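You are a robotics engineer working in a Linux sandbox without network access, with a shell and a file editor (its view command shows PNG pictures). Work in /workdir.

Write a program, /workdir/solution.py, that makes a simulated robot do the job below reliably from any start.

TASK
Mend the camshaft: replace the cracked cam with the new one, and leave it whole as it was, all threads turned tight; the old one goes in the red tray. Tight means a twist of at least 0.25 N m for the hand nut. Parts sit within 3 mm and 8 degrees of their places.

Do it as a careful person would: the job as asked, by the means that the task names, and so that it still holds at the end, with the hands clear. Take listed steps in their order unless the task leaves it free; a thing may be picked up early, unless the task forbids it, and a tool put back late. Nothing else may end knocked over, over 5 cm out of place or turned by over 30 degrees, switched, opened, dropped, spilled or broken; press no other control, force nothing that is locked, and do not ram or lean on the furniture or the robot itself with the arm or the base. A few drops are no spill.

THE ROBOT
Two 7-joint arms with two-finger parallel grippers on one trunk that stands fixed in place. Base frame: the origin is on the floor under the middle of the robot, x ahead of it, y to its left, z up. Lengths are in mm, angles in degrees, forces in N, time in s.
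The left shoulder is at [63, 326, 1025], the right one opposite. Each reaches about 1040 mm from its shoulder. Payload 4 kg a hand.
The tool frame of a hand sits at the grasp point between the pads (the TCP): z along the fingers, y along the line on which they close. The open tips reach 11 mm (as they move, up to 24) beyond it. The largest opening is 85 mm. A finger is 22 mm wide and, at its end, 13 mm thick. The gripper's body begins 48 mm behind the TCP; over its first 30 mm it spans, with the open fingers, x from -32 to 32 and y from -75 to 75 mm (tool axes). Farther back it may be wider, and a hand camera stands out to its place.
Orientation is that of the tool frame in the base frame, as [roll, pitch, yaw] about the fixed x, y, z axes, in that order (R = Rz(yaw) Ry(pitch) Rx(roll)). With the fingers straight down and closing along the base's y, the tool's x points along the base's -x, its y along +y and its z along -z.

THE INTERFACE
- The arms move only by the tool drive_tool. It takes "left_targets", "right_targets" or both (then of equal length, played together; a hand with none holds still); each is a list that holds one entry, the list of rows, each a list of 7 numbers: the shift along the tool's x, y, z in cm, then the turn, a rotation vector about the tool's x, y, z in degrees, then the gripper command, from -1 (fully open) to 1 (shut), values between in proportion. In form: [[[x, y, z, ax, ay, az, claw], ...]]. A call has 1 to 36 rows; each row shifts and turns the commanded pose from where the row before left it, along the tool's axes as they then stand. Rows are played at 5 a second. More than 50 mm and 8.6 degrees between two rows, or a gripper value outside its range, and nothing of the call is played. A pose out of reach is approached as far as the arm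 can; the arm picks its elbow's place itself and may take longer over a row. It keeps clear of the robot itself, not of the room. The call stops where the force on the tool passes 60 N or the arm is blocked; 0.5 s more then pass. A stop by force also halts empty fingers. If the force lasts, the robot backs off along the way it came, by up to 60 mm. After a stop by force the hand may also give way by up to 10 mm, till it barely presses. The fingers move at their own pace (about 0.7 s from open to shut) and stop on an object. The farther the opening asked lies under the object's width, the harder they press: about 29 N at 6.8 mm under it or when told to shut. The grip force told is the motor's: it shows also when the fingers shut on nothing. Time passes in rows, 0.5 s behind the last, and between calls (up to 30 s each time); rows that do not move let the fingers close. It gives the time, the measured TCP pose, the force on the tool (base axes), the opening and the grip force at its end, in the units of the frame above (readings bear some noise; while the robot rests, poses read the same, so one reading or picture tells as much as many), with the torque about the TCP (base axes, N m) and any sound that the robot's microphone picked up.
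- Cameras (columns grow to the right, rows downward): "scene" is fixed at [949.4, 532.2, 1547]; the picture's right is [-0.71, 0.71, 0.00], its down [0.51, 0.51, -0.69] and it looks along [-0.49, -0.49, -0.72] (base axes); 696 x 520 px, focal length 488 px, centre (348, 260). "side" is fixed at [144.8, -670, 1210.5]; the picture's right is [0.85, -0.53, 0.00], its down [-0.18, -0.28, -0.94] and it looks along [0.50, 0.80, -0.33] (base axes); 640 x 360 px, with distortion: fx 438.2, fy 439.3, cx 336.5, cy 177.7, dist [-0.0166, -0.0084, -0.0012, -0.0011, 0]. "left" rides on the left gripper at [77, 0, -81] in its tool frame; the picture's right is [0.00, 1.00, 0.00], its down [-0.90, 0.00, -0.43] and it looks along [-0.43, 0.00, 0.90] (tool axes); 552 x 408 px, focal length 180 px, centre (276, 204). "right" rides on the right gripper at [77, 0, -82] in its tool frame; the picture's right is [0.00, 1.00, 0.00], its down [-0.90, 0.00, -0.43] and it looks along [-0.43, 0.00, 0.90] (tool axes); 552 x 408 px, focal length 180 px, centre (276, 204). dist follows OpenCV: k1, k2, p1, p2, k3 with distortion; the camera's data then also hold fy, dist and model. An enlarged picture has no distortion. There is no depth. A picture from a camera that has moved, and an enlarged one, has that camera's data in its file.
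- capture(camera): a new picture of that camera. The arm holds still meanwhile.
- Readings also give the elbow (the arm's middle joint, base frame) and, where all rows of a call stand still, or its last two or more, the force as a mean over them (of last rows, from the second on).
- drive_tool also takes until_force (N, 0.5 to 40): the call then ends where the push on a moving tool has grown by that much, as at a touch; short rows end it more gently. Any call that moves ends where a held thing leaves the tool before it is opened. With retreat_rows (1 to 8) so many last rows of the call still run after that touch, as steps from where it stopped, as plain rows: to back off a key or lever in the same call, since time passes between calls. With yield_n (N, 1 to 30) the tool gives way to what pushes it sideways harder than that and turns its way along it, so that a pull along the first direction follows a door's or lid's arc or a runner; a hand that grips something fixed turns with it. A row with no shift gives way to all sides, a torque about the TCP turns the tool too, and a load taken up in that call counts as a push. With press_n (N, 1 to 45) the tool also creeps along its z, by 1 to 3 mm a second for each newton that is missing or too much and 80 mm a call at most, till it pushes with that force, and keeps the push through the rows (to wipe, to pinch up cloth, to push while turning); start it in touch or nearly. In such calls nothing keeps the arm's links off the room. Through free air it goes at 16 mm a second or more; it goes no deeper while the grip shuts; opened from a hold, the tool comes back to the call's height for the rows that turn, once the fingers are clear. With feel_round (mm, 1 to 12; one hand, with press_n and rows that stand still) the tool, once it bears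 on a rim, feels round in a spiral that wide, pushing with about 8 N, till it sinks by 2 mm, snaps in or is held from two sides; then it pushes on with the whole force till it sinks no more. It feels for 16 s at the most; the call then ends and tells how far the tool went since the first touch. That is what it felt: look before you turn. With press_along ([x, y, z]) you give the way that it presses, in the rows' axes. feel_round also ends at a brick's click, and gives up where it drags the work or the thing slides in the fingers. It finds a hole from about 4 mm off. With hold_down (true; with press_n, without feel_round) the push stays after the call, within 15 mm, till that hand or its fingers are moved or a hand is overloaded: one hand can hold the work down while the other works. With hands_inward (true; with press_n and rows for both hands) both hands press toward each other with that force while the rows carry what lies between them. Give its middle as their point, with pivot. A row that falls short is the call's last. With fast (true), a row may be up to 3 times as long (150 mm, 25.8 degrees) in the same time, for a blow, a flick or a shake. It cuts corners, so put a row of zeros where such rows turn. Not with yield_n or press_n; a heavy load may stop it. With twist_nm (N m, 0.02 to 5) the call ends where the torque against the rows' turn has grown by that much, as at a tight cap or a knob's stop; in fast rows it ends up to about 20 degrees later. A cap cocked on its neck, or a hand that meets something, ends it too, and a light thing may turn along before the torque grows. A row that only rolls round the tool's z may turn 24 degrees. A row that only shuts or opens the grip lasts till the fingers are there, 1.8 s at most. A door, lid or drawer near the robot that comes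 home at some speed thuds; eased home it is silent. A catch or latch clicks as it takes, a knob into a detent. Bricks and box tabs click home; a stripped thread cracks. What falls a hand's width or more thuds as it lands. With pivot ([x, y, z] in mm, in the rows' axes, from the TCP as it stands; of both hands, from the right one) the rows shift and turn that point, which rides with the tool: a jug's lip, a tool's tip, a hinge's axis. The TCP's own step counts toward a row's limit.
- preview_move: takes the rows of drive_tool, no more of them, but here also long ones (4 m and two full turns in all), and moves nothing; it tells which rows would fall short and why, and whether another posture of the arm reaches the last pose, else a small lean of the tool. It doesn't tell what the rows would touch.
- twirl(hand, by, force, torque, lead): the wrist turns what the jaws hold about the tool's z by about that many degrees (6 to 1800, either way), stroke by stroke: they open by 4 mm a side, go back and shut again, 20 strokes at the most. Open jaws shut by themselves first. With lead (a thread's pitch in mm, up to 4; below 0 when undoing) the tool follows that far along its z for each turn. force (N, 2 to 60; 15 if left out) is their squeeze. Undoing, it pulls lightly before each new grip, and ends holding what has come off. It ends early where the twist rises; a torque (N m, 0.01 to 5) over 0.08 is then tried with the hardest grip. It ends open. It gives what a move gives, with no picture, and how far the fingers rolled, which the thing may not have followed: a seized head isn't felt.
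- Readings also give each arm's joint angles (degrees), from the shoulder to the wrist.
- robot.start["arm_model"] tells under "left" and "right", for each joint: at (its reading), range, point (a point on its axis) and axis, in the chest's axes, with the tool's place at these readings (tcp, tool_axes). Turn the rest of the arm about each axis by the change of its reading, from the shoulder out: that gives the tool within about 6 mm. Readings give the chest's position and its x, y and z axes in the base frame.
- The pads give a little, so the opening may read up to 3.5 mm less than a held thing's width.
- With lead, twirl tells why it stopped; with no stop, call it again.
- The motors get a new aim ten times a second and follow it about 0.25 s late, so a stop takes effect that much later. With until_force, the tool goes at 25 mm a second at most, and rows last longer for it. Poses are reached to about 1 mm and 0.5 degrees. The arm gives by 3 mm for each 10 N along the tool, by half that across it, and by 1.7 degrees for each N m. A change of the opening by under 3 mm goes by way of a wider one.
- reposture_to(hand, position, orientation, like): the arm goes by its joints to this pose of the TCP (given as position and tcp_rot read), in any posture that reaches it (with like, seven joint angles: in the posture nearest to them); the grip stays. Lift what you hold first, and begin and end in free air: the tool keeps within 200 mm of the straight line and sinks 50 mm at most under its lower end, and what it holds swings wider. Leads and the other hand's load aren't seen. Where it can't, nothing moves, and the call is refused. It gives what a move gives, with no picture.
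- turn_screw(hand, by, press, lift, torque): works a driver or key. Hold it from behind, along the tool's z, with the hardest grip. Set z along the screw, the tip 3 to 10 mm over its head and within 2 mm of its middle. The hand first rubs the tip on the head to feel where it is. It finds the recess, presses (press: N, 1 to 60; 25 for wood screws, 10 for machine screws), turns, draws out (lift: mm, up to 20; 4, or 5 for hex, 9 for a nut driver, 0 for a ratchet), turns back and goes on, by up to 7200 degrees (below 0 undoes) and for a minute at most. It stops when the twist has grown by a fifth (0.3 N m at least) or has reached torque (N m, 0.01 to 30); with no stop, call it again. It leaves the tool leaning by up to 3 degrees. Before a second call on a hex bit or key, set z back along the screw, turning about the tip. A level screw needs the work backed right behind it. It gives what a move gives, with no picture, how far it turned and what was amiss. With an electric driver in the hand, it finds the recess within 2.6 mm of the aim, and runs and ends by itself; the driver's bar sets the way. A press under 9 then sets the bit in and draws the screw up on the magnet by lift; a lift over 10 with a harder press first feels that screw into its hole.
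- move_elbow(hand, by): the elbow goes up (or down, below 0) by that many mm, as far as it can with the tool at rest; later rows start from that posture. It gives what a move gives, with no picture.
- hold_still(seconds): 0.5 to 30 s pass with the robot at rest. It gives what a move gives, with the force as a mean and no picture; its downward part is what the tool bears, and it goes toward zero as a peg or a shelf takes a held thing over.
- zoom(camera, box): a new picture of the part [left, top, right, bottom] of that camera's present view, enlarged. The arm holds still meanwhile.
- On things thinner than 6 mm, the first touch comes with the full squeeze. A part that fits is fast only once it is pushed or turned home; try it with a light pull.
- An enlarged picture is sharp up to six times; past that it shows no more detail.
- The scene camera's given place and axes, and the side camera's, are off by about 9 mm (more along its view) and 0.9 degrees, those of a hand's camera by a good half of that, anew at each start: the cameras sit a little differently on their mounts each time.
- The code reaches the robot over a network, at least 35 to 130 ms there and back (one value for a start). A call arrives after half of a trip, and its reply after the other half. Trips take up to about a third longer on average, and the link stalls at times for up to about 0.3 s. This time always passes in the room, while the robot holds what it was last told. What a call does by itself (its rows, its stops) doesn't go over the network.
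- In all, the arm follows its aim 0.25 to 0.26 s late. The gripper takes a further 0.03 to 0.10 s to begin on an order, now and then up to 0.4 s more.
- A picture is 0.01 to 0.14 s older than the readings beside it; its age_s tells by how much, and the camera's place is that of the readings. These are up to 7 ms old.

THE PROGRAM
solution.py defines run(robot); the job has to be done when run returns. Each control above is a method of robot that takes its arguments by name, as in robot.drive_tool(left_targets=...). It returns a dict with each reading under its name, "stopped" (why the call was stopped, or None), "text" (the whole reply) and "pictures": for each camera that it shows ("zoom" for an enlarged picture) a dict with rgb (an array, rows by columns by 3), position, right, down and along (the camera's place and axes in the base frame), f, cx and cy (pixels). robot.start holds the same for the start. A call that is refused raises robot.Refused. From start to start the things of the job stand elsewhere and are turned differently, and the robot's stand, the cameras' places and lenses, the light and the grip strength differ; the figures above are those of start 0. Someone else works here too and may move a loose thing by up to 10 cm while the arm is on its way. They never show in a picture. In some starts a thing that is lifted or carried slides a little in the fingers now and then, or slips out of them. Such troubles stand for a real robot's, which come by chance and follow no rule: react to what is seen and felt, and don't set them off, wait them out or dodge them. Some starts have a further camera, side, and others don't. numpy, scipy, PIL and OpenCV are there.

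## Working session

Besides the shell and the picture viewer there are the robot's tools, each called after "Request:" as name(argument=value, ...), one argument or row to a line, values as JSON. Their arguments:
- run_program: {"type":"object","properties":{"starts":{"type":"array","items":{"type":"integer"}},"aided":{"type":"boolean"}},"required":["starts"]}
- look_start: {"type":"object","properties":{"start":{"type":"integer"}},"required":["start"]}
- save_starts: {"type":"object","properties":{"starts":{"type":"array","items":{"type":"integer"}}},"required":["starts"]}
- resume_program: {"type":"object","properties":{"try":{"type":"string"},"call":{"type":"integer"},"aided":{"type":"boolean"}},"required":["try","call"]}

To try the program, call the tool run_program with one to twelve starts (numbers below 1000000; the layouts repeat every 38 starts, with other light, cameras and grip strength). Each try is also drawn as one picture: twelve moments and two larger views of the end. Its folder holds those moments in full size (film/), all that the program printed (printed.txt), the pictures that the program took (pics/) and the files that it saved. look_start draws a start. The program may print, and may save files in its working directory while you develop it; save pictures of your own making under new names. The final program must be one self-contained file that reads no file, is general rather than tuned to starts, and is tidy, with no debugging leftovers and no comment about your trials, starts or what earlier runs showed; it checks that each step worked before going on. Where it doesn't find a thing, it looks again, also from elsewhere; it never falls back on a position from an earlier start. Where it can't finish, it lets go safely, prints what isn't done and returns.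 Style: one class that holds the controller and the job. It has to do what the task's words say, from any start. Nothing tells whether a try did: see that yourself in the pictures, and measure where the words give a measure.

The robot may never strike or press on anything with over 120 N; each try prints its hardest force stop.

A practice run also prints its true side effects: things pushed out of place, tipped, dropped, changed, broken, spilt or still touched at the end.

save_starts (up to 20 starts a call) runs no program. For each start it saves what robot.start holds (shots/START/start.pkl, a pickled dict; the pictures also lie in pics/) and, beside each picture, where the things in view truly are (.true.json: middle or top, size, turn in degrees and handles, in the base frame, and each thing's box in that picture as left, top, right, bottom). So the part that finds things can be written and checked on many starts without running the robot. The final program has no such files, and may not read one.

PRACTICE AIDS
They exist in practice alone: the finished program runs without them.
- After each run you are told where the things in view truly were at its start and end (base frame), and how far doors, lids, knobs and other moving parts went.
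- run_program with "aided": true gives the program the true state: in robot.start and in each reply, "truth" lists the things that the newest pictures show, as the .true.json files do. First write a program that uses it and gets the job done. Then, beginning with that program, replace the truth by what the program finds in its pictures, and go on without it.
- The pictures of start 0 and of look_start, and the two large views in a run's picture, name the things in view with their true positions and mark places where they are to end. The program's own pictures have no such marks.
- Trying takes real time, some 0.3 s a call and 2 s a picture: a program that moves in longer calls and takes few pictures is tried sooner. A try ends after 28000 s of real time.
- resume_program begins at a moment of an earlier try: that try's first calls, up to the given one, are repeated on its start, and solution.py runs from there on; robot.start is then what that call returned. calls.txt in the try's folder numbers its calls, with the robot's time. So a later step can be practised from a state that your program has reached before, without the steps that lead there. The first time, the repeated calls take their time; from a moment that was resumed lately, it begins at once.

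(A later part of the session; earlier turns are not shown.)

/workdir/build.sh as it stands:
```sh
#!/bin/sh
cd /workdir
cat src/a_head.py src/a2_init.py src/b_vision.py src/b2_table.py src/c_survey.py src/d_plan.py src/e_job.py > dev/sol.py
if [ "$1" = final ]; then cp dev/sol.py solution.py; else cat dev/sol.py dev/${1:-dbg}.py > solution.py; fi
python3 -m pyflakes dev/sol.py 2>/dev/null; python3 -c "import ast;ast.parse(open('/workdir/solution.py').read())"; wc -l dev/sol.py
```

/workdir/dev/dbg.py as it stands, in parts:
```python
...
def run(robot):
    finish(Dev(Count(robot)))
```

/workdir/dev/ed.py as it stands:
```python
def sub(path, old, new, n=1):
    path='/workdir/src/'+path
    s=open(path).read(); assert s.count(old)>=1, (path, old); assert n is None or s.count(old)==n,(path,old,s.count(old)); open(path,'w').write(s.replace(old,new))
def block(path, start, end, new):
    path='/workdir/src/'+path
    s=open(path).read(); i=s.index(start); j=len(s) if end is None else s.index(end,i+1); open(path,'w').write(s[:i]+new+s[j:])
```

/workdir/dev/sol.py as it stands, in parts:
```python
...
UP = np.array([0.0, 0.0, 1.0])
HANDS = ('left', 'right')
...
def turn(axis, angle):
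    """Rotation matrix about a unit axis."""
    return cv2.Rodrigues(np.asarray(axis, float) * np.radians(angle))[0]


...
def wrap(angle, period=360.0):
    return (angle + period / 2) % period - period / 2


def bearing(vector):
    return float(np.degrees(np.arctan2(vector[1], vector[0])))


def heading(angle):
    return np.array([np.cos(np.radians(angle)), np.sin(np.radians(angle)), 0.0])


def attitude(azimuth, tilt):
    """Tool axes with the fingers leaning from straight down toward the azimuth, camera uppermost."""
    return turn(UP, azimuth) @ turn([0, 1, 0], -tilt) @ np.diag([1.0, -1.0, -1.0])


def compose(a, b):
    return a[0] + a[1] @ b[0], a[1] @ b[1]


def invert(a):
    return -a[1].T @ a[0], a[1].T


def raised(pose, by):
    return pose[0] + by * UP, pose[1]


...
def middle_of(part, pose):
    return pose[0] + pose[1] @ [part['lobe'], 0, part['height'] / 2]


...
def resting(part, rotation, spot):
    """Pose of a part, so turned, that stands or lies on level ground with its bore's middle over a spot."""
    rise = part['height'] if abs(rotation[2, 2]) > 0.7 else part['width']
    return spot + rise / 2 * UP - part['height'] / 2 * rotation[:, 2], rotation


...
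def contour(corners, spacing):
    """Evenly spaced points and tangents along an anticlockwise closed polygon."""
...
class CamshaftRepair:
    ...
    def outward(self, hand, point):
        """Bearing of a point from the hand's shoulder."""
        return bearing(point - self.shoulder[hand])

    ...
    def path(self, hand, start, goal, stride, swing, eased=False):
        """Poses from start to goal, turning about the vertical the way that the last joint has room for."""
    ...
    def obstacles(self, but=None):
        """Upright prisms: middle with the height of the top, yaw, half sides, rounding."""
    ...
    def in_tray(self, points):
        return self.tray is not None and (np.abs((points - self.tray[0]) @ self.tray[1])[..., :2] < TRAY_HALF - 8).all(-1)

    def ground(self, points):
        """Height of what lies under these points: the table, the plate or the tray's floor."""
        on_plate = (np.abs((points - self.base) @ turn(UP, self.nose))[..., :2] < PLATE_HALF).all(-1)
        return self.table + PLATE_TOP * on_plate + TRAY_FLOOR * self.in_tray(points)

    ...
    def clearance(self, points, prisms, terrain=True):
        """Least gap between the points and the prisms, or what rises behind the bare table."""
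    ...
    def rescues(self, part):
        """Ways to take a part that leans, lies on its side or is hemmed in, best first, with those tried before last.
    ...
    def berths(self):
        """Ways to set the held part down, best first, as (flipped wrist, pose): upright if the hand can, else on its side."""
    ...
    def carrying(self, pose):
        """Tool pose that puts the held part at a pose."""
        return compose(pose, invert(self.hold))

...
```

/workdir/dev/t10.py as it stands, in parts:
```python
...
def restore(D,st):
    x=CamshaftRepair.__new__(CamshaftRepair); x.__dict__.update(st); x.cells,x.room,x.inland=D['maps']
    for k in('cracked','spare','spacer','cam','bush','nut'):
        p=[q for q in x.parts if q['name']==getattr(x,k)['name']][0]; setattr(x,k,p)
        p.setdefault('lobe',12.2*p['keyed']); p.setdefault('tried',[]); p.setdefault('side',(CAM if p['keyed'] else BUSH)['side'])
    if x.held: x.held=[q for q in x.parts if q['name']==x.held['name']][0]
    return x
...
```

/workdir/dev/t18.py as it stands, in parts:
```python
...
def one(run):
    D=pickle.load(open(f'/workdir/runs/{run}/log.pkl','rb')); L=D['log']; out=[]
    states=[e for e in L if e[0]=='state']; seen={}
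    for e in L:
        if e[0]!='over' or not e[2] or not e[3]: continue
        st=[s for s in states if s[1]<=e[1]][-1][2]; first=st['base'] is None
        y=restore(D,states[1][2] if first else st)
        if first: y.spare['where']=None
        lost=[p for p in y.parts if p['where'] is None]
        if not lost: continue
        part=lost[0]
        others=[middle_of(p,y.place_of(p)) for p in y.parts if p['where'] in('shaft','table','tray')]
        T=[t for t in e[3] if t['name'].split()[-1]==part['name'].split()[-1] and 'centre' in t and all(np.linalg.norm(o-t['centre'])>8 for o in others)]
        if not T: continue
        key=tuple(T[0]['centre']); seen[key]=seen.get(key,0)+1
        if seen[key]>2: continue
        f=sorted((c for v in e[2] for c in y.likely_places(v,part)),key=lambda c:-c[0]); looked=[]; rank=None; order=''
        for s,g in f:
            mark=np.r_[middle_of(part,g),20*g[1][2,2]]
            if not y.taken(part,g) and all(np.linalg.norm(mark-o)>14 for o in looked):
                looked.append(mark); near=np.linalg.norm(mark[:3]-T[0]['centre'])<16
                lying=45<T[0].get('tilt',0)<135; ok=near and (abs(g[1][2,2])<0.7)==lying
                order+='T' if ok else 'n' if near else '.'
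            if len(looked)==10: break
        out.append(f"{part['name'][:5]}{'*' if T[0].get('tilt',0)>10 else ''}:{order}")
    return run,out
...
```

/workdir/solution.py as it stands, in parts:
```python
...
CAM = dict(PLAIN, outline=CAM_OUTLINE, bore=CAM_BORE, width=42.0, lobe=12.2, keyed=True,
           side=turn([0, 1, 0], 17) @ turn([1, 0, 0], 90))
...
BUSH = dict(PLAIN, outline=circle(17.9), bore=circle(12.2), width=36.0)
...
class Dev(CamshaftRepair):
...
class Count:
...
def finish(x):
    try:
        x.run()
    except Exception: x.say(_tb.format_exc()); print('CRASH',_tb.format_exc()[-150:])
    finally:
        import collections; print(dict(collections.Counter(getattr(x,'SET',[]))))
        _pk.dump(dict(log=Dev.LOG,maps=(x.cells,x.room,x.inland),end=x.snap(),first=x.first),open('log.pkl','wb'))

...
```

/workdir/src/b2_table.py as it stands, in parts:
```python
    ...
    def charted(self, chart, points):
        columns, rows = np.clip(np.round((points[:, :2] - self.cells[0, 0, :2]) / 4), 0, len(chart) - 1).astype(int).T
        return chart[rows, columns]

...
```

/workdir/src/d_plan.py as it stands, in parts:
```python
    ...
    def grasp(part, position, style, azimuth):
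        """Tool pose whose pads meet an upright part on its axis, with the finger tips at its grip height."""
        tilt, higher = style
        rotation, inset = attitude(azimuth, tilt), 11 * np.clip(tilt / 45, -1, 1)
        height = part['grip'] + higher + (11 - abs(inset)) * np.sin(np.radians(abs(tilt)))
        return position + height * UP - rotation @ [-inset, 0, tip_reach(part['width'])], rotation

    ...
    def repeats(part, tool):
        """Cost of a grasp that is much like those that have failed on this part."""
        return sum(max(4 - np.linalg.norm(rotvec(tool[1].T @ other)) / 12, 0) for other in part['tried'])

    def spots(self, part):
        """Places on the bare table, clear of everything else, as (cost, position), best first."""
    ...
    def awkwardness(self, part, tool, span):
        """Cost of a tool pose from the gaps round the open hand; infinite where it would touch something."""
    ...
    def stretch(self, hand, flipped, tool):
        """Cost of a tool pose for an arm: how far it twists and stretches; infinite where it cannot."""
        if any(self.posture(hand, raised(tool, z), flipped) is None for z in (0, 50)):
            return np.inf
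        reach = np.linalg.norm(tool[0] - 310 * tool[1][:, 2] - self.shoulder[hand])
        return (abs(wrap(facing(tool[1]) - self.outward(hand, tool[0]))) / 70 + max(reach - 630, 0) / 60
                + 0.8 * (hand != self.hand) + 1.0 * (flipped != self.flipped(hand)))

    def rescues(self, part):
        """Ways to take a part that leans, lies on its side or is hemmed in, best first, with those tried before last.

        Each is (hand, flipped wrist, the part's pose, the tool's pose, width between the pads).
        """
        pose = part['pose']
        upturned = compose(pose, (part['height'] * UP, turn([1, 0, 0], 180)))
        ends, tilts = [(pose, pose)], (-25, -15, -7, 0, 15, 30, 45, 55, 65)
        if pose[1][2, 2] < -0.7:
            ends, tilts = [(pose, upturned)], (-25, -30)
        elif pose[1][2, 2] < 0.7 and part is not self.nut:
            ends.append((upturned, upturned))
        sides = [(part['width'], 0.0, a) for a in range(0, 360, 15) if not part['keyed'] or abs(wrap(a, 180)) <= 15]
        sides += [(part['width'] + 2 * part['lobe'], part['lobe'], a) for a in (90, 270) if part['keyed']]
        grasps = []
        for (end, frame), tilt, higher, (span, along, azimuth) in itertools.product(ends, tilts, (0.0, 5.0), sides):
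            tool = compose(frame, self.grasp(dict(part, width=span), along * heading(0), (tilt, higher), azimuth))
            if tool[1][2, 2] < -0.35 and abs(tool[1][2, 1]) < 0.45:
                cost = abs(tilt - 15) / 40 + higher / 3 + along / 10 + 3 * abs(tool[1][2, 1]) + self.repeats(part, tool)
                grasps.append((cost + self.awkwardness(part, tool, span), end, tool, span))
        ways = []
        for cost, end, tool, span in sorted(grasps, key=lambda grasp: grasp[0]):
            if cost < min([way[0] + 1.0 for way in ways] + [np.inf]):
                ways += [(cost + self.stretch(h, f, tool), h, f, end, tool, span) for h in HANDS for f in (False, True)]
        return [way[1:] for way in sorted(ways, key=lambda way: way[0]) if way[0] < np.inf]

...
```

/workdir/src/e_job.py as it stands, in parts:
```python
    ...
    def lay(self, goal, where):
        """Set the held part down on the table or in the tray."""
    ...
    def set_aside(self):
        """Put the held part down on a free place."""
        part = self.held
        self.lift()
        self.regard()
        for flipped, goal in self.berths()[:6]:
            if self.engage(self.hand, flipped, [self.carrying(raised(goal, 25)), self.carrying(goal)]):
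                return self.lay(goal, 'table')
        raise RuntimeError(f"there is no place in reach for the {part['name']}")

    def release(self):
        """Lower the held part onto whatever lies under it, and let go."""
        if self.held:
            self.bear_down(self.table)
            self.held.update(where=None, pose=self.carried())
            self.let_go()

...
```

```bash
cat /tmp/bash_jobs.1000/3d8a6ce025b9/stdout; tail -22 /tmp/bash_jobs.1000/3d8a6ce025b9/stderr
```

```text
1425 dev/sol.py
  File "/workdir/dev/sol.py", line 750, in has_colour
    samples = (self.sample(view['rgb'], self.project(view, points)) + 10.0) / self.tone[view['camera']]
                                                                              ~~~~~~~~~^^^^^^^^^^^^^^^^
KeyError: 'right'
"""

The above exception was the direct cause of the following exception:

Traceback (most recent call last):
  File "/workdir/dev/t18.py", line 32, in <module>
    for r,o in Pool(2).map(one,runs): print(r,' '.join(o))
               ~~~~~~~~~~~^^^^^^^^^^
KeyError: 'right'

real	20m40.197s
user	37m35.075s
sys	0m4.477s
```

```bash
cd /workdir && sed -i "s/if first: y.spare\['where'\]=None/y.tone=D['end']['tone']\n        if first: y.spare['where']=None/; s/Pool(2).map/Pool(2).imap/; s/print(r,' '.join(o))/print(r,' '.join(o),flush=True)/" dev/t18.py && OMP_NUM_THREADS=1 timeout 500 python3 -c "
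import sys; sys.path.insert(0,'dev')
import cProfile,pstats,t18
cProfile.run('print(t18.one(\"016_start41\"))','/tmp/p')
pstats.Stats('/tmp/p').sort_stats('cumtime').print_stats(14)
" | cut -c1-160 | tail -26
```

```text
('016_start41', ['new c:Tn........', 'hand *:T.n.......', 'upper*:T...n.....', 'upper*:.T........'])
Mon Dec 21 13:43:32 2026    /tmp/p

         28482424 function calls (28264690 primitive calls) in 252.021 seconds

   Ordered by: cumulative time
   List reduced from 231 to 14 due to restriction <14>

   ncalls  tottime  percall  cumtime  percall filename:lineno(function)
        1    0.000    0.000  252.021  252.021 {built-in method builtins.exec}
        1    0.015    0.015  252.020  252.020 <string>:1(<module>)
        1    0.006    0.006  252.006  252.006 /workdir/dev/t18.py:4(one)
 117296/4    0.399    0.000  251.457   62.864 {built-in method builtins.sorted}
      148    0.019    0.000  251.456    1.699 /workdir/dev/t18.py:21(<genexpr>)
        8    1.391    0.174  251.437   31.430 /workdir/dev/sol.py:716(likely_places)
    39092   32.404    0.001  247.132    0.006 /workdir/dev/sol.py:585(agreement)
    39092   12.911    0.000  120.664    0.003 /workdir/dev/sol.py:504(edges)
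   117428   52.646    0.000   52.646    0.000 /workdir/dev/sol.py:454(project)
    83641    6.831    0.000   42.825    0.001 /workdir/dev/sol.py:94(contour)
   117276    9.612    0.000   32.520    0.000 /workdir/dev/sol.py:530(<genexpr>)
    39244    3.083    0.000   24.731    0.001 /workdir/dev/sol.py:464(sample)
```

```bash
cd /workdir && sed -i 's/Pool(2)/Pool(1)/' dev/t18.py && (OMP_NUM_THREADS=1 nohup python3 dev/t18.py '016_*' > dev/t18.out 2>&1 &) ; cat > dev/t19.py <<'E'
import sys,glob; sys.path.insert(0,'/workdir/dev')
from t10 import *
rng=np.random.default_rng(1)
tot={}
for run in sys.argv[2:]:
    D=pickle.load(open(f'/workdir/runs/{run}/log.pkl','rb'))
    states=[e[2] for e in D['log'] if e[0]=='state']
    st=[s for s in states if s['cracked']['where']=='tray'][0]; t=time.time()
    for n in range(int(sys.argv[1])):
        x=restore(D,pickle.loads(pickle.dumps(st))); x.fixture={}; x.held=None
        part=[x.spacer,x.spacer,x.spacer,x.cam,x.bush,x.nut][rng.integers(6)]
        while True:
            R=turn(UP,rng.uniform(0,360))@part['side']
            spot=x.base+heading(rng.uniform(0,360))*rng.uniform(40,300); spot[2]=x.ground(spot)
            pose=resting(part,R,spot)
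            pts=np.vstack([contour(part['outline'],3.)[0]+z*UP for z in np.linspace(0,part['height'],5)])@R.T+pose[0]
            if x.clearance(pts+1.0*UP,x.obstacles(but=part),terrain=False)>0 and x.charted(x.inland,spot[None])[0]>10: break
        part.update(where='astray',pose=pose,tried=[])
        w=x.rescues(part); b=None; res='direct'
        if not w:
            res='none'
            for p in x.parts:
                if p['where']=='table' and np.linalg.norm(middle_of(p,p['pose'])-middle_of(part,pose))<80 and x.rescues(p): p['where']='hand'; res='neighbour'
            w=x.rescues(part) if res=='neighbour' else []
        if w:
            hand,f,end,tool,span=w[0]; x.hand=hand; x.held=part; x.hold=compose(invert(tool),end); x.span=span; part['where']='hand'
            b=x.berths(); x.held=None
        res='none' if not w else res if b else 'noberth'
        k=tot.setdefault(part['name'],{}); k[res]=k.get(res,0)+1
        if res in('none','noberth'): print('  ',part['name'],(spot-x.base)@turn(UP,x.nose+180),'axis',round(wrap(bearing(R[:,2])-x.nose,180)),'inland',x.charted(x.inland,spot[None])[0].round(),'tray' if x.in_tray(spot) else '',res)
    print(run,x.base,round(time.time()-t),flush=True)
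print(tot)
E
OMP_NUM_THREADS=1 timeout 570 python3 dev/t19.py 25 014_start31 014_start33 014_start55 014_start60 016_start45 016_start39
```

```text
   bearing bush [150.5 134.9   0. ] axis 6 inland 76.0  none
   upper cam [150.9 203.2   0. ] axis 1 inland 56.0  none
   bearing bush [ 116.4 -113.6    0. ] axis -50 inland 149.0  none
   upper cam [  99.2 -273.1    0. ] axis -40 inland 180.0  none
   upper cam [ 98.3 282.4   0. ] axis -74 inland 104.0  none
   upper cam [  25.8 -113.8    0. ] axis -88 inland 164.0  none
014_start31 [586.1  50.6 739.9] 89
   spacer tube [112.3 -21.    0. ] axis -3 inland 27.0  none
   upper cam [ 71.3 265.9   0. ] axis 69 inland 28.0  none
   upper cam [41.4 79.8  0. ] axis -74 inland 86.0  none
   upper cam [ 78.6 116.2   0. ] axis -24 inland 48.0  none
   upper cam [84.1 46.8  0. ] axis -83 inland 48.0  none
   spacer tube [135.1   1.5   0. ] axis -6 inland 11.0  none
   spacer tube [97.3 52.7  0. ] axis 24 inland 36.0  none
   upper cam [ 57.1 235.6   0. ] axis -76 inland 47.0  none
   spacer tube [ 90.5 -12.3   0. ] axis -68 inland 48.0  none
014_start33 [535.   -0.1 740.1] 101
   upper cam [ 35.9 -38.8   8. ] axis -8 inland 73.0  none
   hand nut [  50.7 -277.1    0. ] axis 23 inland 86.0  none
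   hand nut [82.5 13.9  0. ] axis -28 inland 27.0  none
   spacer tube [84.6 91.9  0. ] axis 83 inland 28.0  none
   bearing bush [51.  -2.1  8. ] axis -12 inland 59.0  none
   spacer tube [53.4 25.9  8. ] axis 64 inland 56.0  none
   upper cam [  88.9 -150.3    0. ] axis -57 inland 25.0  none
014_start55 [585.1 -49.7 739.2] 93
   upper cam [-86.9   2.4   0. ] axis 50 inland 56.0  none
   upper cam [ 248.2 -136.2    0. ] axis 40 inland 32.0  none
   upper cam [ 117.3 -257.     0. ] axis -43 inland 164.0  none
   upper cam [-112.6  142.3    0. ] axis 83 inland 28.0  none
   spacer tube [  37.1 -107.9    0. ] axis -20 inland 172.0  none
   upper cam [  28.1 -221.6    0. ] axis -8 inland 158.0  none
   hand nut [106.   60.2   0. ] axis -16 inland 64.0  none
   hand nut [48.2 10.4  8. ] axis 78 inland 133.0  none
014_start60 [585.1  -1.7 741.3] 114
   upper cam [ 183.5 -192.2    0. ] axis -63 inland 88.0  none
   spacer tube [  1.9 -60.3   8. ] axis 76 inland 144.0  none
   spacer tube [ 115.2 -219.9    0. ] axis 67 inland 156.0  none
   spacer tube [122.3 151.5   0. ] axis -89 inland 38.0  none
   bearing bush [ 250.5 -151.3    0. ] axis 70 inland 20.0  none
   bearing bush [ 76.8 -79.6   0. ] axis 76 inland 161.0  none
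   upper cam [ 223.2 -102.8    0. ] axis 28 inland 30.0  none
   hand nut [-46.2 121.9   0. ] axis -51 inland 96.0  none
   hand nut [ -97.5 -186.4    0. ] axis 47 inland 48.0  none
   spacer tube [ -35.  -234.6    4. ] axis 4 inland 96.0 tray none
   spacer tube [ 177.6 -156.3    0. ] axis 74 inland 96.0  none
   hand nut [85.1 18.6  0. ] axis -31 inland 120.0  none
   spacer tube [99.1 30.4  0. ] axis -22 inland 101.0  none
   upper cam [117.9  -0.8   0. ] axis -61 inland 93.0  none
   spacer tube [ 110.7 -229.9    0. ] axis -9 inland 160.0  none
   hand nut [ 87.3 -24.7   0. ] axis 83 inland 126.0  none
   hand nut [174.3 -17.3   0. ] axis -66 inland 45.0  none
   upper cam [-123.5   14.9    0. ] axis 77 inland 20.0  none
016_start45 [684.7 -49.9 739.7] 40
   hand nut [93.1 32.8  0. ] axis -77 inland 43.0  none
   bearing bush [93.4 65.6  0. ] axis 36 inland 40.0  none
   spacer tube [ 191.6 -218.     0. ] axis 6 inland 63.0  none
   upper cam [ 23.2 224.8   0. ] axis -25 inland 130.0  none
   spacer tube [ 93.6 -37.1   0. ] axis 63 inland 49.0  none
   spacer tube [41.8 92.9  0. ] axis 7 inland 92.0  none
   upper cam [ 164.1 -214.5    0. ] axis -23 inland 67.0  none
   upper cam [ 24.8 186.    0. ] axis 75 inland 124.0  none
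   upper cam [ 29.4 273.5   0. ] axis 6 inland 120.0  none
016_start39 [636.   51.2 739.7] 79
{'spacer tube': {'direct': 52, 'none': 17, 'neighbour': 3}, 'upper cam': {'direct': 3, 'none': 24}, 'hand nut': {'direct': 18, 'none': 10}, 'bearing bush': {'neighbour': 4, 'none': 6, 'direct': 13}}
```

```bash
cd /workdir && cat dev/t18.out; python3 - <<'E'
import sys; sys.path.insert(0,'dev')
from ed import *
block('d_plan.py','    def rescues(self, part):',None,'''    def holds(self, part):
        """Grasps on a part however it lies, each as (cost, the part's pose, the tool's pose, width between the pads).

        The steep and the endwise grasps on a lying part cost more, since it has to be laid down and taken anew after them.
        """
        pose, lying = part['pose'], abs(part['pose'][1][2, 2]) < 0.7
        upturned = compose(pose, (part['height'] * UP, turn([1, 0, 0], 180)))
        ends, tilts = [(pose, pose)], (-25, -15, -7, 0, 15, 30, 45, 55, 65) + (78, 90, 105) * int(lying)
        if pose[1][2, 2] < -0.7:
            ends, tilts = [(pose, upturned)], (-25, -30)
        elif lying and part is not self.nut:
            ends.append((upturned, upturned))
        sides = [(0.0, 0.0, a) for a in range(0, 360, 15) if not part['keyed'] or abs(wrap(a, 180)) <= 15]
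        if part['keyed']:
            sides += [(part['lobe'], 3.5 * lying, a) for a in ((73, -73) if lying else (90, -90))]
        for (end, frame), tilt, higher, (along, deeper, azimuth) in itertools.product(ends, tilts, (0.0, 5.0), sides):
            span = part['width'] + 2 * along
            point = along * heading(0) + (deeper + np.clip((tilt - 65) / 3, 0, 7)) * heading(azimuth)
            tool = compose(frame, self.grasp(dict(part, width=span), point, (tilt, higher), azimuth))
            yield abs(tilt - 15) / 40 + higher / 3 + along / 10 + 6 * (tilt > 65), end, tool, span
        if lying and not part['keyed']:
            foot = middle_of(part, pose) - part['width'] / 2 * UP
            for tilt, side in itertools.product((-20, 0, 15, 30, 45, 55), (90, -90)):
                tool = self.grasp(dict(width=part['height'], grip=3.0), foot, (tilt, 0.0), bearing(pose[1][:, 2]) + side)
                yield 8 + abs(tilt) / 40, pose, tool, part['height']

    def rescues(self, part):
        """Ways to take a part that leans, lies on its side or is hemmed in, best first, with those tried before last.

        Each is (hand, flipped wrist, the part's pose, the tool's pose, width between the pads).
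        """
        grasps = [(cost + 3 * abs(tool[1][2, 1]) + self.repeats(part, tool) + self.awkwardness(part, tool, span), end, tool, span)
                  for cost, end, tool, span in self.holds(part) if tool[1][2, 2] < -0.35 and abs(tool[1][2, 1]) < 0.45]
        ways = []
        for cost, end, tool, span in sorted(grasps, key=lambda grasp: grasp[0]):
            if cost < min([way[0] + 1.0 for way in ways] + [np.inf]):
                ways += [(cost + self.stretch(h, f, tool), h, f, end, tool, span) for h in HANDS for f in (False, True)]
        return [way[1:] for way in sorted(ways, key=lambda way: way[0]) if way[0] < np.inf]

    def berths(self):
        """Ways to set the held part down, best first, as (flipped wrist, pose).

        It is stood up if the hand can do that, else laid on its side with the bore toward the arm.
        """
        part, hand, axis = self.held, self.hand, self.hold[1][:, 2]
        tilt, offs = np.degrees(np.arctan2(axis[0], -axis[2])), (0, 30, -30)
        if abs(axis[1]) > 0.7:
            tilt, offs = 0.0, (70, -70)
        elif not -45 < tilt < 74:
            tilt = wrap(tilt + 70, 180) + 20
        ways = []
        for (cost, spot), off in itertools.product(self.spots(part)[:16], offs):
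            goal = resting(part, attitude(self.outward(hand, spot) + off, tilt) @ self.hold[1], spot)
            tool = self.carrying(raised(goal, 4.0))
            cost += self.awkwardness(part, tool, self.span)
            if cost < min([way[0] + 1.0 for way in ways] + [np.inf]):
                ways += [(cost + self.stretch(hand, f, tool), f, goal) for f in (False, True)]
        return [way[1:] for way in sorted(ways, key=lambda way: way[0]) if way[0] < np.inf]
''')
s=open('dev/t19.py').read()
i=s.index("        if w:\n"); j=s.index("        k=tot.set")
s=s[:i]+'''        steps=0
        while w and steps<4:
            hand,f,end,tool,span=w[0]; x.hand=hand; x.held=part; x.hold=compose(invert(tool),end); x.span=span; part['where']='hand'
            b=x.berths(); x.held=None; steps+=1
            if not b or b[0][1][1][2,2]>0.7: break
            part.update(where='astray',pose=b[0][1]); w=x.rescues(part); res='two' if steps==1 else 'more'
        res=('none' if not steps else 'stuck') if not w or steps==4 else res if b else 'noberth'
'''+s[j:]
s=s.replace("if res in('none','noberth')","if res in('none','noberth','stuck','more')")
open('dev/t19.py','w').write(s)
E
./build.sh; OMP_NUM_THREADS=1 timeout 575 python3 dev/t19.py 25 014_start31 014_start33 014_start55 016_start45
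```

```text
016_start39 new c:Tn..T..... space:.T........
016_start40 new c:Tn........ hand :T..n.T.... beari:T......... space:T.........
016_start41 new c:Tn........ hand *:T.n....... upper*:T...n..... upper*:.T........
016_start43 new c:Tn........ hand *:T..n...... space*:.T........
1443 dev/sol.py
014_start31 [586.1  50.6 739.9] 105
   upper cam [ 78.6 116.2   0. ] axis -24 inland 48.0  none
   upper cam [84.1 46.8  0. ] axis -83 inland 48.0  none
   spacer tube [135.1   1.5   0. ] axis -6 inland 11.0  none
014_start33 [535.   -0.1 740.1] 100
   upper cam [ 35.9 -38.8   8. ] axis -8 inland 73.0  stuck
   upper cam [  88.9 -150.3    0. ] axis -57 inland 25.0  none
014_start55 [585.1 -49.7 739.2] 87
   spacer tube [ 67.9 111.3   0. ] axis 81 inland 104.0  none
   spacer tube [  76.5 -289.7    0. ] axis 5 inland 196.0  stuck
   spacer tube [ 131.9 -182.3    0. ] axis 85 inland 140.0  none
   bearing bush [132.8 216.2   0. ] axis -24 inland 12.0  noberth
   bearing bush [-132.4   14.     0. ] axis 48 inland 12.0  noberth
   upper cam [ -73.4 -254.1    0. ] axis 8 inland 61.0  stuck
   hand nut [  1.9 -60.3   8. ] axis 76 inland 144.0  none
016_start45 [684.7 -49.9 739.7] 54
{'spacer tube': {'direct': 36, 'two': 12, 'none': 3, 'stuck': 1}, 'upper cam': {'direct': 8, 'two': 2, 'none': 3, 'neighbour': 1, 'stuck': 2}, 'hand nut': {'direct': 13, 'two': 2, 'none': 1}, 'bearing bush': {'two': 5, 'direct': 9, 'noberth': 2}}
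```

```bash
cd /workdir && cat dev/t18.out | tail -n +5; python3 - <<'E'
s=open('dev/t19.py').read()
s=s.replace("        steps=0\n","        steps=0; log=[]\n").replace("steps+=1\n","steps+=1; log.append((hand,f,tool[1][:,2].round(2).tolist(),span,x.hold[1][:,2].round(2).tolist(),b and ((b[0][1][0]-x.base).round().tolist(),b[0][1][1][:,2].round(2).tolist())))\n")
s=s.replace("else '',res)","else '',res,*log,sep='\\n      ' if 0 else ' ')")
open('dev/t19.py','w').write(s)
E
OMP_NUM_THREADS=1 timeout 575 python3 dev/t19.py 25 014_start31 014_start33 014_start55 016_start45 | grep -v none
```

```text
016_start45 new c:T......... space*:.T........ space*:.T........ crack:Tn........
016_start46 new c:Tn........ hand *:T...n..... hand :T.nnT..... beari*:Tn........ new c:T.n....... new c:T.n....... new c:Tn........ new c:Tn........
014_start31 [586.1  50.6 739.9] 53
014_start33 [535.   -0.1 740.1] 74
   upper cam [ 35.9 -38.8   8. ] axis -8 inland 73.0  stuck ('right', False, [-0.21, 0.03, -0.98], 66.4, [0.98, 0.0, -0.21], ([88.0, -347.0, 21.0], [0.99, -0.1, 0.0])) ('right', False, [0.0, -0.0, -1.0], 66.4, [1.0, 0.0, -0.0], ([88.0, -347.0, 21.0], [0.99, -0.1, 0.0])) ('right', False, [0.0, -0.0, -1.0], 66.4, [1.0, 0.0, -0.0], ([88.0, -347.0, 21.0], [0.99, -0.1, 0.0])) ('right', False, [0.0, 0.0, -1.0], 66.4, [1.0, 0.0, 0.0], ([88.0, -347.0, 21.0], [0.99, -0.1, -0.0]))
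014_start55 [585.1 -49.7 739.2] 108
   spacer tube [  76.5 -289.7    0. ] axis 5 inland 196.0  stuck ('right', False, [0.26, 0.02, -0.97], 30.0, [0.97, -0.0, 0.26], ([66.0, -311.0, 15.0], [1.0, -0.04, -0.0])) ('right', False, [0.26, -0.01, -0.97], 30.0, [0.97, 0.0, 0.26], ([66.0, -311.0, 15.0], [1.0, -0.04, -0.0])) ('right', False, [0.26, -0.01, -0.97], 30.0, [0.97, 0.0, 0.26], ([66.0, -311.0, 15.0], [1.0, -0.04, -0.0])) ('right', False, [0.26, -0.01, -0.97], 30.0, [0.97, 0.0, 0.26], ([66.0, -311.0, 15.0], [1.0, -0.04, -0.0]))
   bearing bush [132.8 216.2   0. ] axis -24 inland 12.0  noberth ('left', True, [0.29, 0.15, -0.94], 36.0, [0.98, -0.0, -0.21], ([-56.0, 167.0, 18.0], [0.99, 0.16, 0.0])) ('right', False, [0.89, 0.15, -0.42], 36.0, [-0.42, 0.0, -0.91], [])
   bearing bush [-132.4   14.     0. ] axis 48 inland 12.0  noberth ('right', True, [0.61, 0.67, -0.42], 36.0, [-0.42, 0.0, -0.91], [])
   upper cam [ -73.4 -254.1    0. ] axis 8 inland 61.0  stuck ('right', False, [0.26, 0.04, -0.97], 66.4, [0.97, 0.0, 0.26], ([124.0, -122.0, 21.0], [0.98, 0.21, -0.0])) ('right', False, [0.25, 0.06, -0.97], 66.4, [0.97, 0.0, 0.26], ([124.0, -122.0, 21.0], [0.98, 0.21, -0.0])) ('right', False, [0.25, 0.06, -0.97], 66.4, [0.97, 0.0, 0.26], ([124.0, -122.0, 21.0], [0.98, 0.21, -0.0])) ('right', False, [0.25, 0.06, -0.97], 66.4, [0.97, 0.0, 0.26], ([124.0, -122.0, 21.0], [0.98, 0.21, 0.0]))
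016_start45 [684.7 -49.9 739.7] 159
```

```bash
cd /workdir && python3 - <<'E'
import sys; sys.path.insert(0,'dev')
from ed import *
sub('d_plan.py','6 * (tilt > 65)','10 * (tilt > 65)')
sub('d_plan.py','yield 8 + abs(tilt) / 40','yield 12 + abs(tilt) / 40')
block('d_plan.py','    def berths(self):',None,'''    def berths(self):
        """Ways to set the held part down, best first, as (flipped wrist, pose).

        It is stood up if the hand can do that, else laid on its side where a slanting grasp can take it again.
        """
        part, hand, axis = self.held, self.hand, self.hold[1][:, 2]
        tilt = np.degrees(np.arctan2(axis[0], -axis[2]))
        if abs(axis[1]) > 0.7:
            tilt = 0.0
        elif not -45 < tilt < 74:
            tilt = wrap(tilt + 70, 180) + 20
        ways = []
        for (cost, spot), off in itertools.product(self.spots(part)[:20], (0, 30, -30, 70, -70, 120, -120)):
            outward = self.outward(hand, spot)
            goal = resting(part, attitude(outward + off, tilt) @ self.hold[1], spot)
            tools = [(self.carrying(raised(goal, 4.0)), self.span)]
            if abs(goal[1][2, 2]) < 0.7:
                again = self.grasp(dict(part, grip=3.0), spot, (35, 0.0), outward + wrap(bearing(goal[1][:, 2]) - outward, 180))
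                tools.append((again, part['width'] + 2 * part['lobe']))
            cost += sum(self.awkwardness(part, *tool) for tool in tools)
            if cost < min([way[0] + 1.0 for way in ways] + [np.inf]):
                cost += sum(min(self.stretch(h, f, again) for h in HANDS for f in (False, True)) for again, _ in tools[1:])
                ways += [(cost + self.stretch(hand, f, tools[0][0]), f, goal) for f in (False, True)]
        return [way[1:] for way in sorted(ways, key=lambda way: way[0]) if way[0] < np.inf]
''')
sub('e_job.py','''                return self.lay(goal, 'table')
        raise RuntimeError(f"there is no place''','''                return self.lay(goal, 'table')
        self.release()
        raise RuntimeError(f"there is no place''')
s=open('dev/t19.py').read()
s=s.replace("x.hand=hand;","x.hand=hand; part['tried'].append(tool[1]);")
open('dev/t19.py','w').write(s)
E
./build.sh; tail -n +7 dev/t18.out; OMP_NUM_THREADS=1 timeout 575 python3 dev/t19.py 25 014_start31 014_start33 014_start55 016_start45 | cut -c1-420
```

```text
1449 dev/sol.py
016_start47 new c:Tn........ upper*:T......... upper*:Tn........ space:T......... hand *:.nT....... hand *:.......n..
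016_start49 new c:Tn........ space:T......... space*:...T...... space*:T.........
016_start50 new c:Tn........ hand :Tn........ space:.......... space:..........
014_start31 [586.1  50.6 739.9] 233
   upper cam [ 78.6 116.2   0. ] axis -24 inland 48.0  none
   upper cam [84.1 46.8  0. ] axis -83 inland 48.0  none
   spacer tube [135.1   1.5   0. ] axis -6 inland 11.0  none
014_start33 [535.   -0.1 740.1] 189
```

```bash
cd /workdir && ls dev; cat dev/res*.py 2>/dev/null | head -40; tail -2 dev/t18.out; for n in 41 49 50; do grep -n "DROP\|EXC" runs/016_start$n/trace.txt | head -7 | cut -c1-120; echo; done
```

```text
am0.py
cal0.npy
dbg.py
e1.py
e2.py
e3.py
e4.py
ed.py
lib0.py
m.png
mont.py
o1.txt
o2.txt
show.py
sol.py
sol_old.py
t1.py
t10.py
t11.py
t12.pkl
t12.py
t13.py
t14.py
t15.py
t16.py
t17.py
t18.out
t18.py
t19.py
t2.py
t3.py
t4.py
t5.py
t6.py
t7.py
t8.py
t9.py
tile.py
tq.py
016_start50 new c:Tn........ hand :Tn........ space:.......... space:..........
016_start51 new c:Tn........ hand *:T.n....... hand :T.n....... new c:T.n....... hand :T.n.......
20:[334 #62] #### DROP hand nut [-11.1 -45.  161.6]
21:[335 #63] EXC RuntimeError('the hand nut slipped out of the fingers') 
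76:[551 #148] EXC RuntimeError('the upper cam slipped out of the fingers') 
110:[700 #199] EXC RuntimeError('the upper cam is nowhere to be seen') 
144:[890 #252] EXC RuntimeError('the upper cam is nowhere to be seen') 
178:[1097 #305] EXC RuntimeError('the upper cam is nowhere to be seen') 
212:[1306 #358] EXC RuntimeError('the upper cam is nowhere to be seen') 

63:[453 #121] EXC RuntimeError('the spacer tube sticks on the shaft') 
74:[497 #135] #### DROP spacer tube [68.4 75.7 96.9]
75:[498 #136] EXC RuntimeError('the spacer tube slipped out of the fingers') 
86:[503 #149] EXC RuntimeError('neither hand can get at the spacer tube') 
97:[540 #162] EXC RuntimeError('neither hand can get at the spacer tube') 
108:[581 #175] EXC RuntimeError('neither hand can get at the spacer tube') 
147:[744 #232] EXC RuntimeError('neither hand can get at the spacer tube') 

17:[470 #69] EXC RuntimeError('the hand nut does not come off') 
63:[688 #131] #### DROP spacer tube [ 60.9 -16.5 148.2]
64:[689 #132] EXC RuntimeError('the spacer tube slipped out of the fingers') 
101:[821 #188] EXC RuntimeError('the spacer tube is nowhere to be seen') 
138:[977 #244] EXC RuntimeError('the spacer tube is nowhere to be seen') 
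175:[1144 #300] EXC RuntimeError('the spacer tube is nowhere to be seen') 
212:[1313 #356] EXC RuntimeError('the spacer tube is nowhere to be seen') 
```

```bash
cd /workdir && cat > dev/resume.py <<'E'

def run(robot):
    name,n=RESUME
    D=_pk.load(open(f'/workdir/runs/{name}/log.pkl','rb'))
    st=[e[2] for e in D['log'] if e[0]=='state' and e[1]==n][0]
    x=Dev.__new__(Dev); x.__dict__.update(st); x.cells,x.room,x.inland=D['maps']; x.first=D['first']; x.robot=Count(robot); Dev.N=n; x.SET=[]
    for p in x.parts: p.setdefault('side',(CAM if p['keyed'] else BUSH)['side'])
    x.now.update({k:v for k,v in robot.start.items() if k!='pictures'}); x.aim={h:x.pose(h) for h in HANDS}
    finish(x)
E
cat > res.sh <<'E'
#!/bin/sh
cd /workdir; ./build.sh; cat dev/resume.py >> solution.py; echo "RESUME=('$1',$2)" >> solution.py
E
chmod +x res.sh; sed -n 146,152p runs/016_start41/calls.txt | cut -c1-150; ./res.sh 016_start41 148
```

```text
146 546.9 s drive_tool
147 549.7 s drive_tool
148 551.2 s drive_tool
149 551.6 s preview_move
150 555.2 s drive_tool
151 556.8 s drive_tool
152 556.9 s zoom
1449 dev/sol.py
```

Request:
resume_program(
  try="016_start41",
  call=148,
  aided=true,
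)

```text
start 41: the program ran to its end; ended at 1765 s after 449 calls; force stops 0; side effects: none; picture: runs/018_start41/film.png
truly, at the start (base frame, mm): cam middle [730.0, 59.0, 748.0], turned 79.0 degrees; spacer tube middle [635.0, -100.0, 816.0], turned -90.0 degrees; cam middle [623.0, -100.0, 854.0], turned -90.0 degrees; bearing bush middle [635.0, -100.0, 870.0], turned -90.0 degrees; hand nut middle [635.0, -100.0, 890.0], turned -90.0 degrees; cracked cam middle [623.0, -100.0, 778.0], turned -90.0 degrees; worn tray top [712.0, -363.0, 744.0], turned -84.0 degrees
truly, at the end (base frame, mm): cam middle [622.0, -100.0, 778.0], turned -90.0 degrees; spacer tube middle [635.0, -101.0, 816.0], turned 64.0 degrees; cam middle [623.0, -100.0, 854.0], turned -90.0 degrees; bearing bush middle [636.0, -100.0, 870.0], turned -86.0 degrees; hand nut middle [754.0, 142.0, 752.0], turned -85.0 degrees; cracked cam middle [704.0, -364.0, 752.0], turned -90.0 degrees; worn tray top [713.0, -364.0, 744.0], turned -85.0 degrees
Not done: the hand nut is not on the shaft.
Not done: the hand nut is not tight.
{'the spacer tube slipped out of the finge': 1, 'the hand nut slipped out of the fingers': 2, 'the hand nut did not come to rest where ': 6}
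```

```bash
cd /workdir && grep -v "still\|engage\|slide to" runs/018_start41/trace.txt | cut -c1-170 | awk 'NR<=30' ; echo ...; grep -v "still\|engage\|slide to" runs/018_start41/trace.txt | cut -c1-170 | awk '/transfer hand nut/{f=1} f' | head -90
```

```text
[553 #153] overlook (np.float64(119.94639813870197), False) 2
[553 #154] sight upper cam None q 0.69 [ 15.8 244.7   0. ] shift [-0.2  0.7  0. ] axis [-0.0, -0.0, 1.0]
[553 #154] == transfer spacer tube shaft -> table [ 0.  0. 46.] -180
[553 #155] pick spacer tube z [0.39, -0.32, -0.87] az -40 30.0
[609 #161] picked True 29.1 32.7 [40.7, 38.8, 9.1, 71.3, -12.0, 40.7, 11.7]
[609 #161] lay table [108. 252.   0.] -160 1.0
[613 #163] fit_held spacer tube q 0.59 shift [-0.2  0.2 -2.2] rot [-0.  -0.2 -0. ]
[618 #165]   stop stopped in row 12 (left hand): TOUCH [737.7 153.8 808.8] [-0.3, -0.6, 0.9] 29.1 
[618 #165] bear_down 0.0 rests at -2.1
[622 #168] sight spacer tube table q 0.53 [107.8 251.   -0.1] shift [-0.2 -1.  -0.1] axis [-0.0, 0.0, 1.0]
[622 #168] == transfer cracked cam shaft -> tray [ 0.  0. 30.] -180
[634 #173] pick cracked cam z [0.82, 0.01, -0.57] az 0 42.0
[661 #181] picked True 41.4 32.8 [65.0, 37.0, 40.6, 118.4, -33.9, -16.5, -3.7]
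[661 #181] lay table [144. -84.   0.] -170 1.0
[666 #183] fit_held cracked cam q 0.73 shift [0.1 0.9 0. ] rot [-0. -0. -0.]
[671 #185]   stop stopped in row 12 (right hand): TOUCH [ 765.6 -186.7  763.4] [-0.3, 0.0, 1.2] 41.4 
[671 #185] bear_down 0.0 rests at 0.1
[675 #188] sight cracked cam table q 0.65 [143.3 -84.2  -0. ] shift [-0.7 -0.2 -0. ] axis [-0.0, 0.0, 1.0]
[675 #188] == transfer cracked cam table -> tray [143.3 -84.2   0. ] -169
[689 #193] reposture_to right None [10.7, 37.7, -1.9, 48.7, 1.7, 78.5, -1.6]
[689 #194] pick cracked cam z [0.25, 0.05, -0.97] az 11 42.0
[694 #197] sight cracked cam table q 0.69 [142.9 -84.1  -0. ] shift [-0.4  0.1 -0. ] axis [0.0, 0.0, 1.0]
[703 #201] picked True 41.5 32.6 [10.9, 61.5, -0.7, 54.3, 0.4, 49.5, -0.3]
[703 #201] lay tray [  80. -264.    4.] -180 1.0
[706 #203] tray (array([  76., -264.,    0.]), 96)
[706 #204] fit_held cracked cam q 0.69 shift [-0.4 -0.6 -0. ] rot [0.  0.1 0. ]
[714 #206]   stop stopped in row 19 (right hand): TOUCH [ 715.1 -364.   768.5] [-0.1, 0.1, 1.5] 41.5 
[714 #206] bear_down 4.0 rests at -0.1
[718 #209] sight cracked cam tray q 0.71 [  81.4 -263.6    3.9] shift [ 1.4  0.4 -0.1] axis [0.0, 0.0, 1.0]
[718 #209] == transfer new cam table -> shaft [ 82.  162.5   0. ] -10
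...
[1122 #375] == transfer hand nut table -> shaft [ -36.  -144.5    0. ] -77
[1122 #376] pick hand nut z [0.0, 0.0, -1.0] az 113 42.0
[1130 #379] sight hand nut table q 0.0 [ -26.2 -140.1   -0. ] shift [ 9.8  4.4 -0. ] axis [0.0, 0.0, 1.0]
[1130 #379] picked False 62.5 0.0 [-5.1, 49.1, -25.0, 82.1, 23.1, 53.9, 87.0]
[1139 #384] overlook (np.float64(-86.57211466641833), False) 2
[1139 #385] sight hand nut None q 0.56 [ 52.6 -55.4   3.3] shift [ 0.6  0.6 -4.7] axis [-0.0, 0.02, 1.0]
[1139 #386] sight hand nut None q 0.0 [50.2 32.7  6.1] shift [ 6.2 -3.3 -1.9] axis [-0.12, 0.16, 0.98]
[1139 #387] sight hand nut None q 0.0 [51.3 52.  29. ] shift [-5.9  4.3 -0. ] axis [-0.64, -0.77, -0.0]
[1139 #388] sight hand nut None q 0.29 [ 62.1 -57.9  29. ] shift [-1.9 -1.9 -0. ] axis [-0.98, 0.18, -0.0]
[1139 #389] sight hand nut None q 0.0 [40.8 33.8 33.8] shift [4.8 1.8 1.8] axis [-0.18, -0.06, -0.98]
[1139 #390] sight hand nut None q 0.0 [40.8 34.1 33.5] shift [-7.2 -9.9  1.5] axis [-0.18, -0.04, -0.98]
[1139 #391] sight hand nut None q 0.33 [ 37.2 -36.2  29. ] shift [ 7.2 -2.6  0. ] axis [0.5, -0.86, 0.0]
[1139 #392] sight hand nut None q 0.0 [  94.  -271.8   20.9] shift [ 24.  -22.2  -4.1] axis [-0.7, 0.58, 0.42]
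[1139 #393] sight hand nut None q 0.0 [  30.3 -205.6    4. ] shift [-9.7  6.4  0. ] axis [-0.0, 0.0, 1.0]
[1139 #394] sight hand nut None q 0.0 [  30.1 -202.6    4. ] shift [2.1 1.4 0. ] axis [-0.0, -0.0, 1.0]
[1139 #394] == rescue hand nut [ 52.6 -55.4   3.3] axis [-0.0, 0.02, 1.0]
[1139 #395] pick hand nut z [0.0, 0.7, -0.72] az 90 42.0
[1193 #398] sight hand nut astray q 0.54 [ 52.4 -55.8   3.3] shift [-0.2 -0.5  0. ] axis [-0.0, 0.02, 1.0]
[1206 #404] picked True 40.6 31.8 [-24.7, 75.1, -53.4, 60.2, 8.0, 57.6, 89.4]
[1208 #406] fit_held hand nut q 0.53 shift [ 0.2  0.6 -0.1] rot [-0. -0. -0.]
[1208 #407] lay table [ -0. 144.   0.] -87 1.0
[1218 #409] fit_held hand nut q 0.57 shift [-0.4  0.1 -0. ] rot [-0.  0.  0.]
[1224 #411]   stop stopped in row 14 (right hand): TOUCH [628.9  43.4 764.4] [-0.1, -0.1, 0.6] 40.6 
[1224 #411] bear_down 0.0 rests at -6.1
[1228 #414] sight hand nut table q 0.35 [  0.1 144.7  -0.1] shift [ 0.1  0.7 -0.1] axis [0.0, -0.0, 1.0]
[1234 #419] overlook (np.float64(86.42438052047466), False) 2
[1234 #420] sight hand nut None q 0.55 [ -0.5 143.8  -5.9] shift [-0.5 -0.2 -5.9] axis [0.01, 0.01, 1.0]
[1234 #421] sight hand nut None q 0.0 [ 44.1 -38.4   6.9] shift [-3.9 -6.4 -1.1] axis [0.13, 0.17, 0.98]
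[1234 #422] sight hand nut None q 0.31 [ 10.4 159.   21. ] shift [ 1.2  7.2 -0. ] axis [-0.77, -0.64, 0.0]
[1234 #423] sight hand nut None q 0.0 [  12.2 -210.7   25. ] shift [-0.5 -2.6  0. ] axis [0.93, 0.36, -0.0]
[1234 #424] sight hand nut None q 0.0 [ 52.  -39.3  20.2] shift [-5.2  4.4 -8.8] axis [-0.57, 0.35, 0.74]
[1234 #425] sight hand nut None q 0.0 [ 44.  -30.1  31.4] shift [ 0.  -2.1 -0.6] axis [-0.19, -0.02, -0.98]
[1234 #426] sight hand nut None q 0.51 [  0.9 145.5  22. ] shift [  0.9 -10.5  -2. ] axis [-0.02, -0.07, -1.0]
[1234 #427] sight hand nut None q 0.0 [  94.8 -278.8   25. ] shift [-0.9 -1.6  0. ] axis [-0.53, 0.85, 0.0]
[1234 #428] sight hand nut None q 0.0 [-50.5 -12.1  29. ] shift [-2.8  1.1  0. ] axis [0.74, 0.67, 0.0]
[1234 #429] sight hand nut None q 0.0 [-46.8  41.9  29.4] shift [ -0.9 -29.9   0.4] axis [-0.01, 1.0, -0.04]
[1234 #429] == rescue hand nut [ -0.5 143.8  -5.9] axis [0.01, 0.01, 1.0]
[1300 #432] reposture_to right None [34.0, 30.4, 0.8, 61.1, 0.9, 74.2, -4.0]
[1300 #433] pick hand nut z [0.22, 0.12, -0.97] az 30 42.0
[1306 #436] sight hand nut astray q 0.48 [  0.9 144.3  -6. ] shift [ 1.4  0.6 -0. ] axis [0.01, 0.01, 1.0]
[1315 #440] picked True 40.5 32.8 [33.4, 55.5, 0.2, 68.3, 1.0, 41.7, -4.1]
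[1317 #442] fit_held hand nut q 0.43 shift [-1.   0.6 -0.1] rot [ 0. -0.  0.]
[1317 #443] lay table [  0. 144.   0.] 3 1.0
[1322 #445] fit_held hand nut q 0.52 shift [-4.4 -3.  -0.5] rot [-10.4  15.8   0. ]
[1328 #447]   stop stopped in row 12 (right hand): TOUCH [630.4  40.6 770. ] [-0.2, 0.2, -0.7] 40.5 
[1328 #447] bear_down 0.0 rests at -0.9
[1332 #450] sight hand nut table q 0.32 [ -1.9 142.4  -0. ] shift [-1.9 -1.6 -0. ] axis [-0.0, 0.0, 1.0]
[1338 #455] overlook (np.float64(86.37958470606442), False) 2
[1338 #456] sight hand nut None q 0.53 [ -3.9 141.1  -5.9] shift [ 0.1  1.1 -5.9] axis [0.01, 0.0, 1.0]
[1338 #457] sight hand nut None q 0.0 [ 38.6 -31.2   8. ] shift [-5.4  0.8  0. ] axis [0.0, 0.0, 1.0]
[1338 #458] sight hand nut None q 0.34 [  6.7 152.1  10.9] shift [ -4.6   4.  -10.1] axis [-0.54, -0.49, 0.69]
[1338 #459] sight hand nut None q 0.0 [  14.9 -212.7   25. ] shift [ 2.2 -4.6  0. ] axis [0.93, 0.37, -0.0]
[1338 #460] sight hand nut None q 0.0 [ 47.5 -41.4  19.1] shift [-10.8   0.6  -9.9] axis [-0.44, 0.57, 0.7]
[1338 #461] sight hand nut None q 0.0 [ 43.7 -30.1  32. ] shift [-0.3 -2.1 -0. ] axis [-0.0, 0.0, -1.0]
[1338 #462] sight hand nut None q 0.0 [  92.9 -277.6   25.8] shift [-2.8 -0.4  0.8] axis [-0.51, 0.86, 0.03]
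[1338 #463] sight hand nut None q 0.33 [-19.8 154.1  21. ] shift [ 9.4 -1.6 -0. ] axis [0.68, -0.73, 0.0]
[1338 #464] sight hand nut None q 0.31 [-12.5 157.3  21. ] shift [ -2.4 -10.6   0. ] axis [0.31, -0.95, -0.0]
[1338 #465] sight hand nut None q 0.0 [-47.2  65.8  28.7] shift [-1.3 -6.  -0.3] axis [0.01, -1.0, 0.04]
[1338 #465] == rescue hand nut [ -3.9 141.1  -5.9] axis [0.01, 0.0, 1.0]
[1408 #468] pick hand nut z [0.21, -0.14, -0.97] az -30 42.0
[1415 #471] sight hand nut astray q 0.58 [ -2.7 140.5  -7. ] shift [ 1.2 -0.6 -1.2] axis [-0.02, -0.01, 1.0]
[1424 #475] picked True 41.0 32.4 [20.4, 50.4, -11.2, 82.2, 16.5, 32.9, -8.9]
[1426 #477] fit_held hand nut q 0.53 shift [ 1.3  1.5 -0. ] rot [0. 0. 0.]
[1426 #478] lay table [ -0.  143.9   0. ] 3 1.0
[1432 #480] EXC RuntimeError('the hand nut slipped out of the fingers') 
[1443 #485] reposture_to right None [48.7, 7.9, 1.4, 95.8, 18.0, 62.3, -53.6]
[1446 #490] overlook (np.float64(86.26598925001679), False) 2
[1446 #491] sight hand nut None q 0.54 [  6.3 144.1  -6.9] shift [ 2.3  0.1 -6.9] axis [-0.01, 0.02, 1.0]
[1446 #492] sight hand nut None q 0.0 [ 45.3 -34.8   8. ] shift [-2.7 -2.8 -0. ] axis [-0.0, -0.0, 1.0]
[1446 #493] sight hand nut None q 0.36 [ 18.7 157.2   8.3] shift [ -0.6   5.1 -12.7] axis [-0.59, -0.52, 0.62]
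[1446 #494] sight hand nut None q 0.0 [  16.3 -209.9   25. ] shift [ 3.5 -1.8  0. ] axis [0.95, 0.32, 0.0]
[1446 #495] sight hand nut None q 0.0 [ 43.  -29.5  33. ] shift [-1.  -1.5  1. ] axis [-0.18, 0.03, -0.98]
[1446 #496] sight hand nut None q 0.52 [  6.9 145.9  22.3] shift [  2.9 -10.1  -1.7] axis [-0.02, -0.07, -1.0]
[1446 #497] sight hand nut None q 0.0 [ 57.9 -30.2  20.4] shift [-0.5 11.8 -8.6] axis [-0.76, 0.19, 0.62]
[1446 #498] sight hand nut None q 0.0 [  95.5 -278.9   25. ] shift [-0.2 -1.7  0. ] axis [-0.54, 0.84, 0.0]
[1446 #499] sight hand nut None q 0.0 [-50.8 -12.   29. ] shift [-3.1  1.2 -0. ] axis [0.75, 0.66, 0.0]
[1446 #500] sight hand nut None q 0.0 [-46.7  42.   29.9] shift [ -0.8 -29.8   0.9] axis [-0.01, 1.0, -0.04]
[1446 #500] == rescue hand nut [  6.3 144.1  -6.9] axis [-0.01, 0.02, 1.0]
[1446 #501] pick hand nut z [0.83, -0.02, -0.56] az 0 42.0
[1514 #504] sight hand nut astray q 0.51 [  6.3 144.   -6.8] shift [-0.  -0.2  0.1] axis [-0.01, 0.02, 1.0]
[1528 #509] picked True 40.4 31.1 [90.3, 89.8, 80.2, 97.8, 76.2, -25.4, -50.6]
[1530 #511] fit_held hand nut q 0.62 shift [-0.6 -1.5 -3.3] rot [-1.1 -0.8 -1.5]
[1547 #517] REFUSED reposture_to it found no way there; nothing moved
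[1547 #518] lay table [  0.  143.9   0. ] 3 1.0
[1557 #520] fit_held hand nut q 0.54 shift [-0.3  0.6  0. ] rot [ 0. -0. -0.]
[1563 #522] bear_down 0.0 rests at -inf
[1563 #522] EXC RuntimeError('the hand nut did not come to rest where it should') 
[1568 #524]   stop stopped in row 10 (right hand): the held thing left the tool [619.4  43.2 785.4] [0.7, -0.6, 0.4] 30.3 
[1569 #525] EXC RuntimeError('the hand nut slipped out of the fingers') 
[1586 #530] reposture_to right None [47.2, 6.9, 0.7, 97.1, 17.9, 61.7, -52.7]
```

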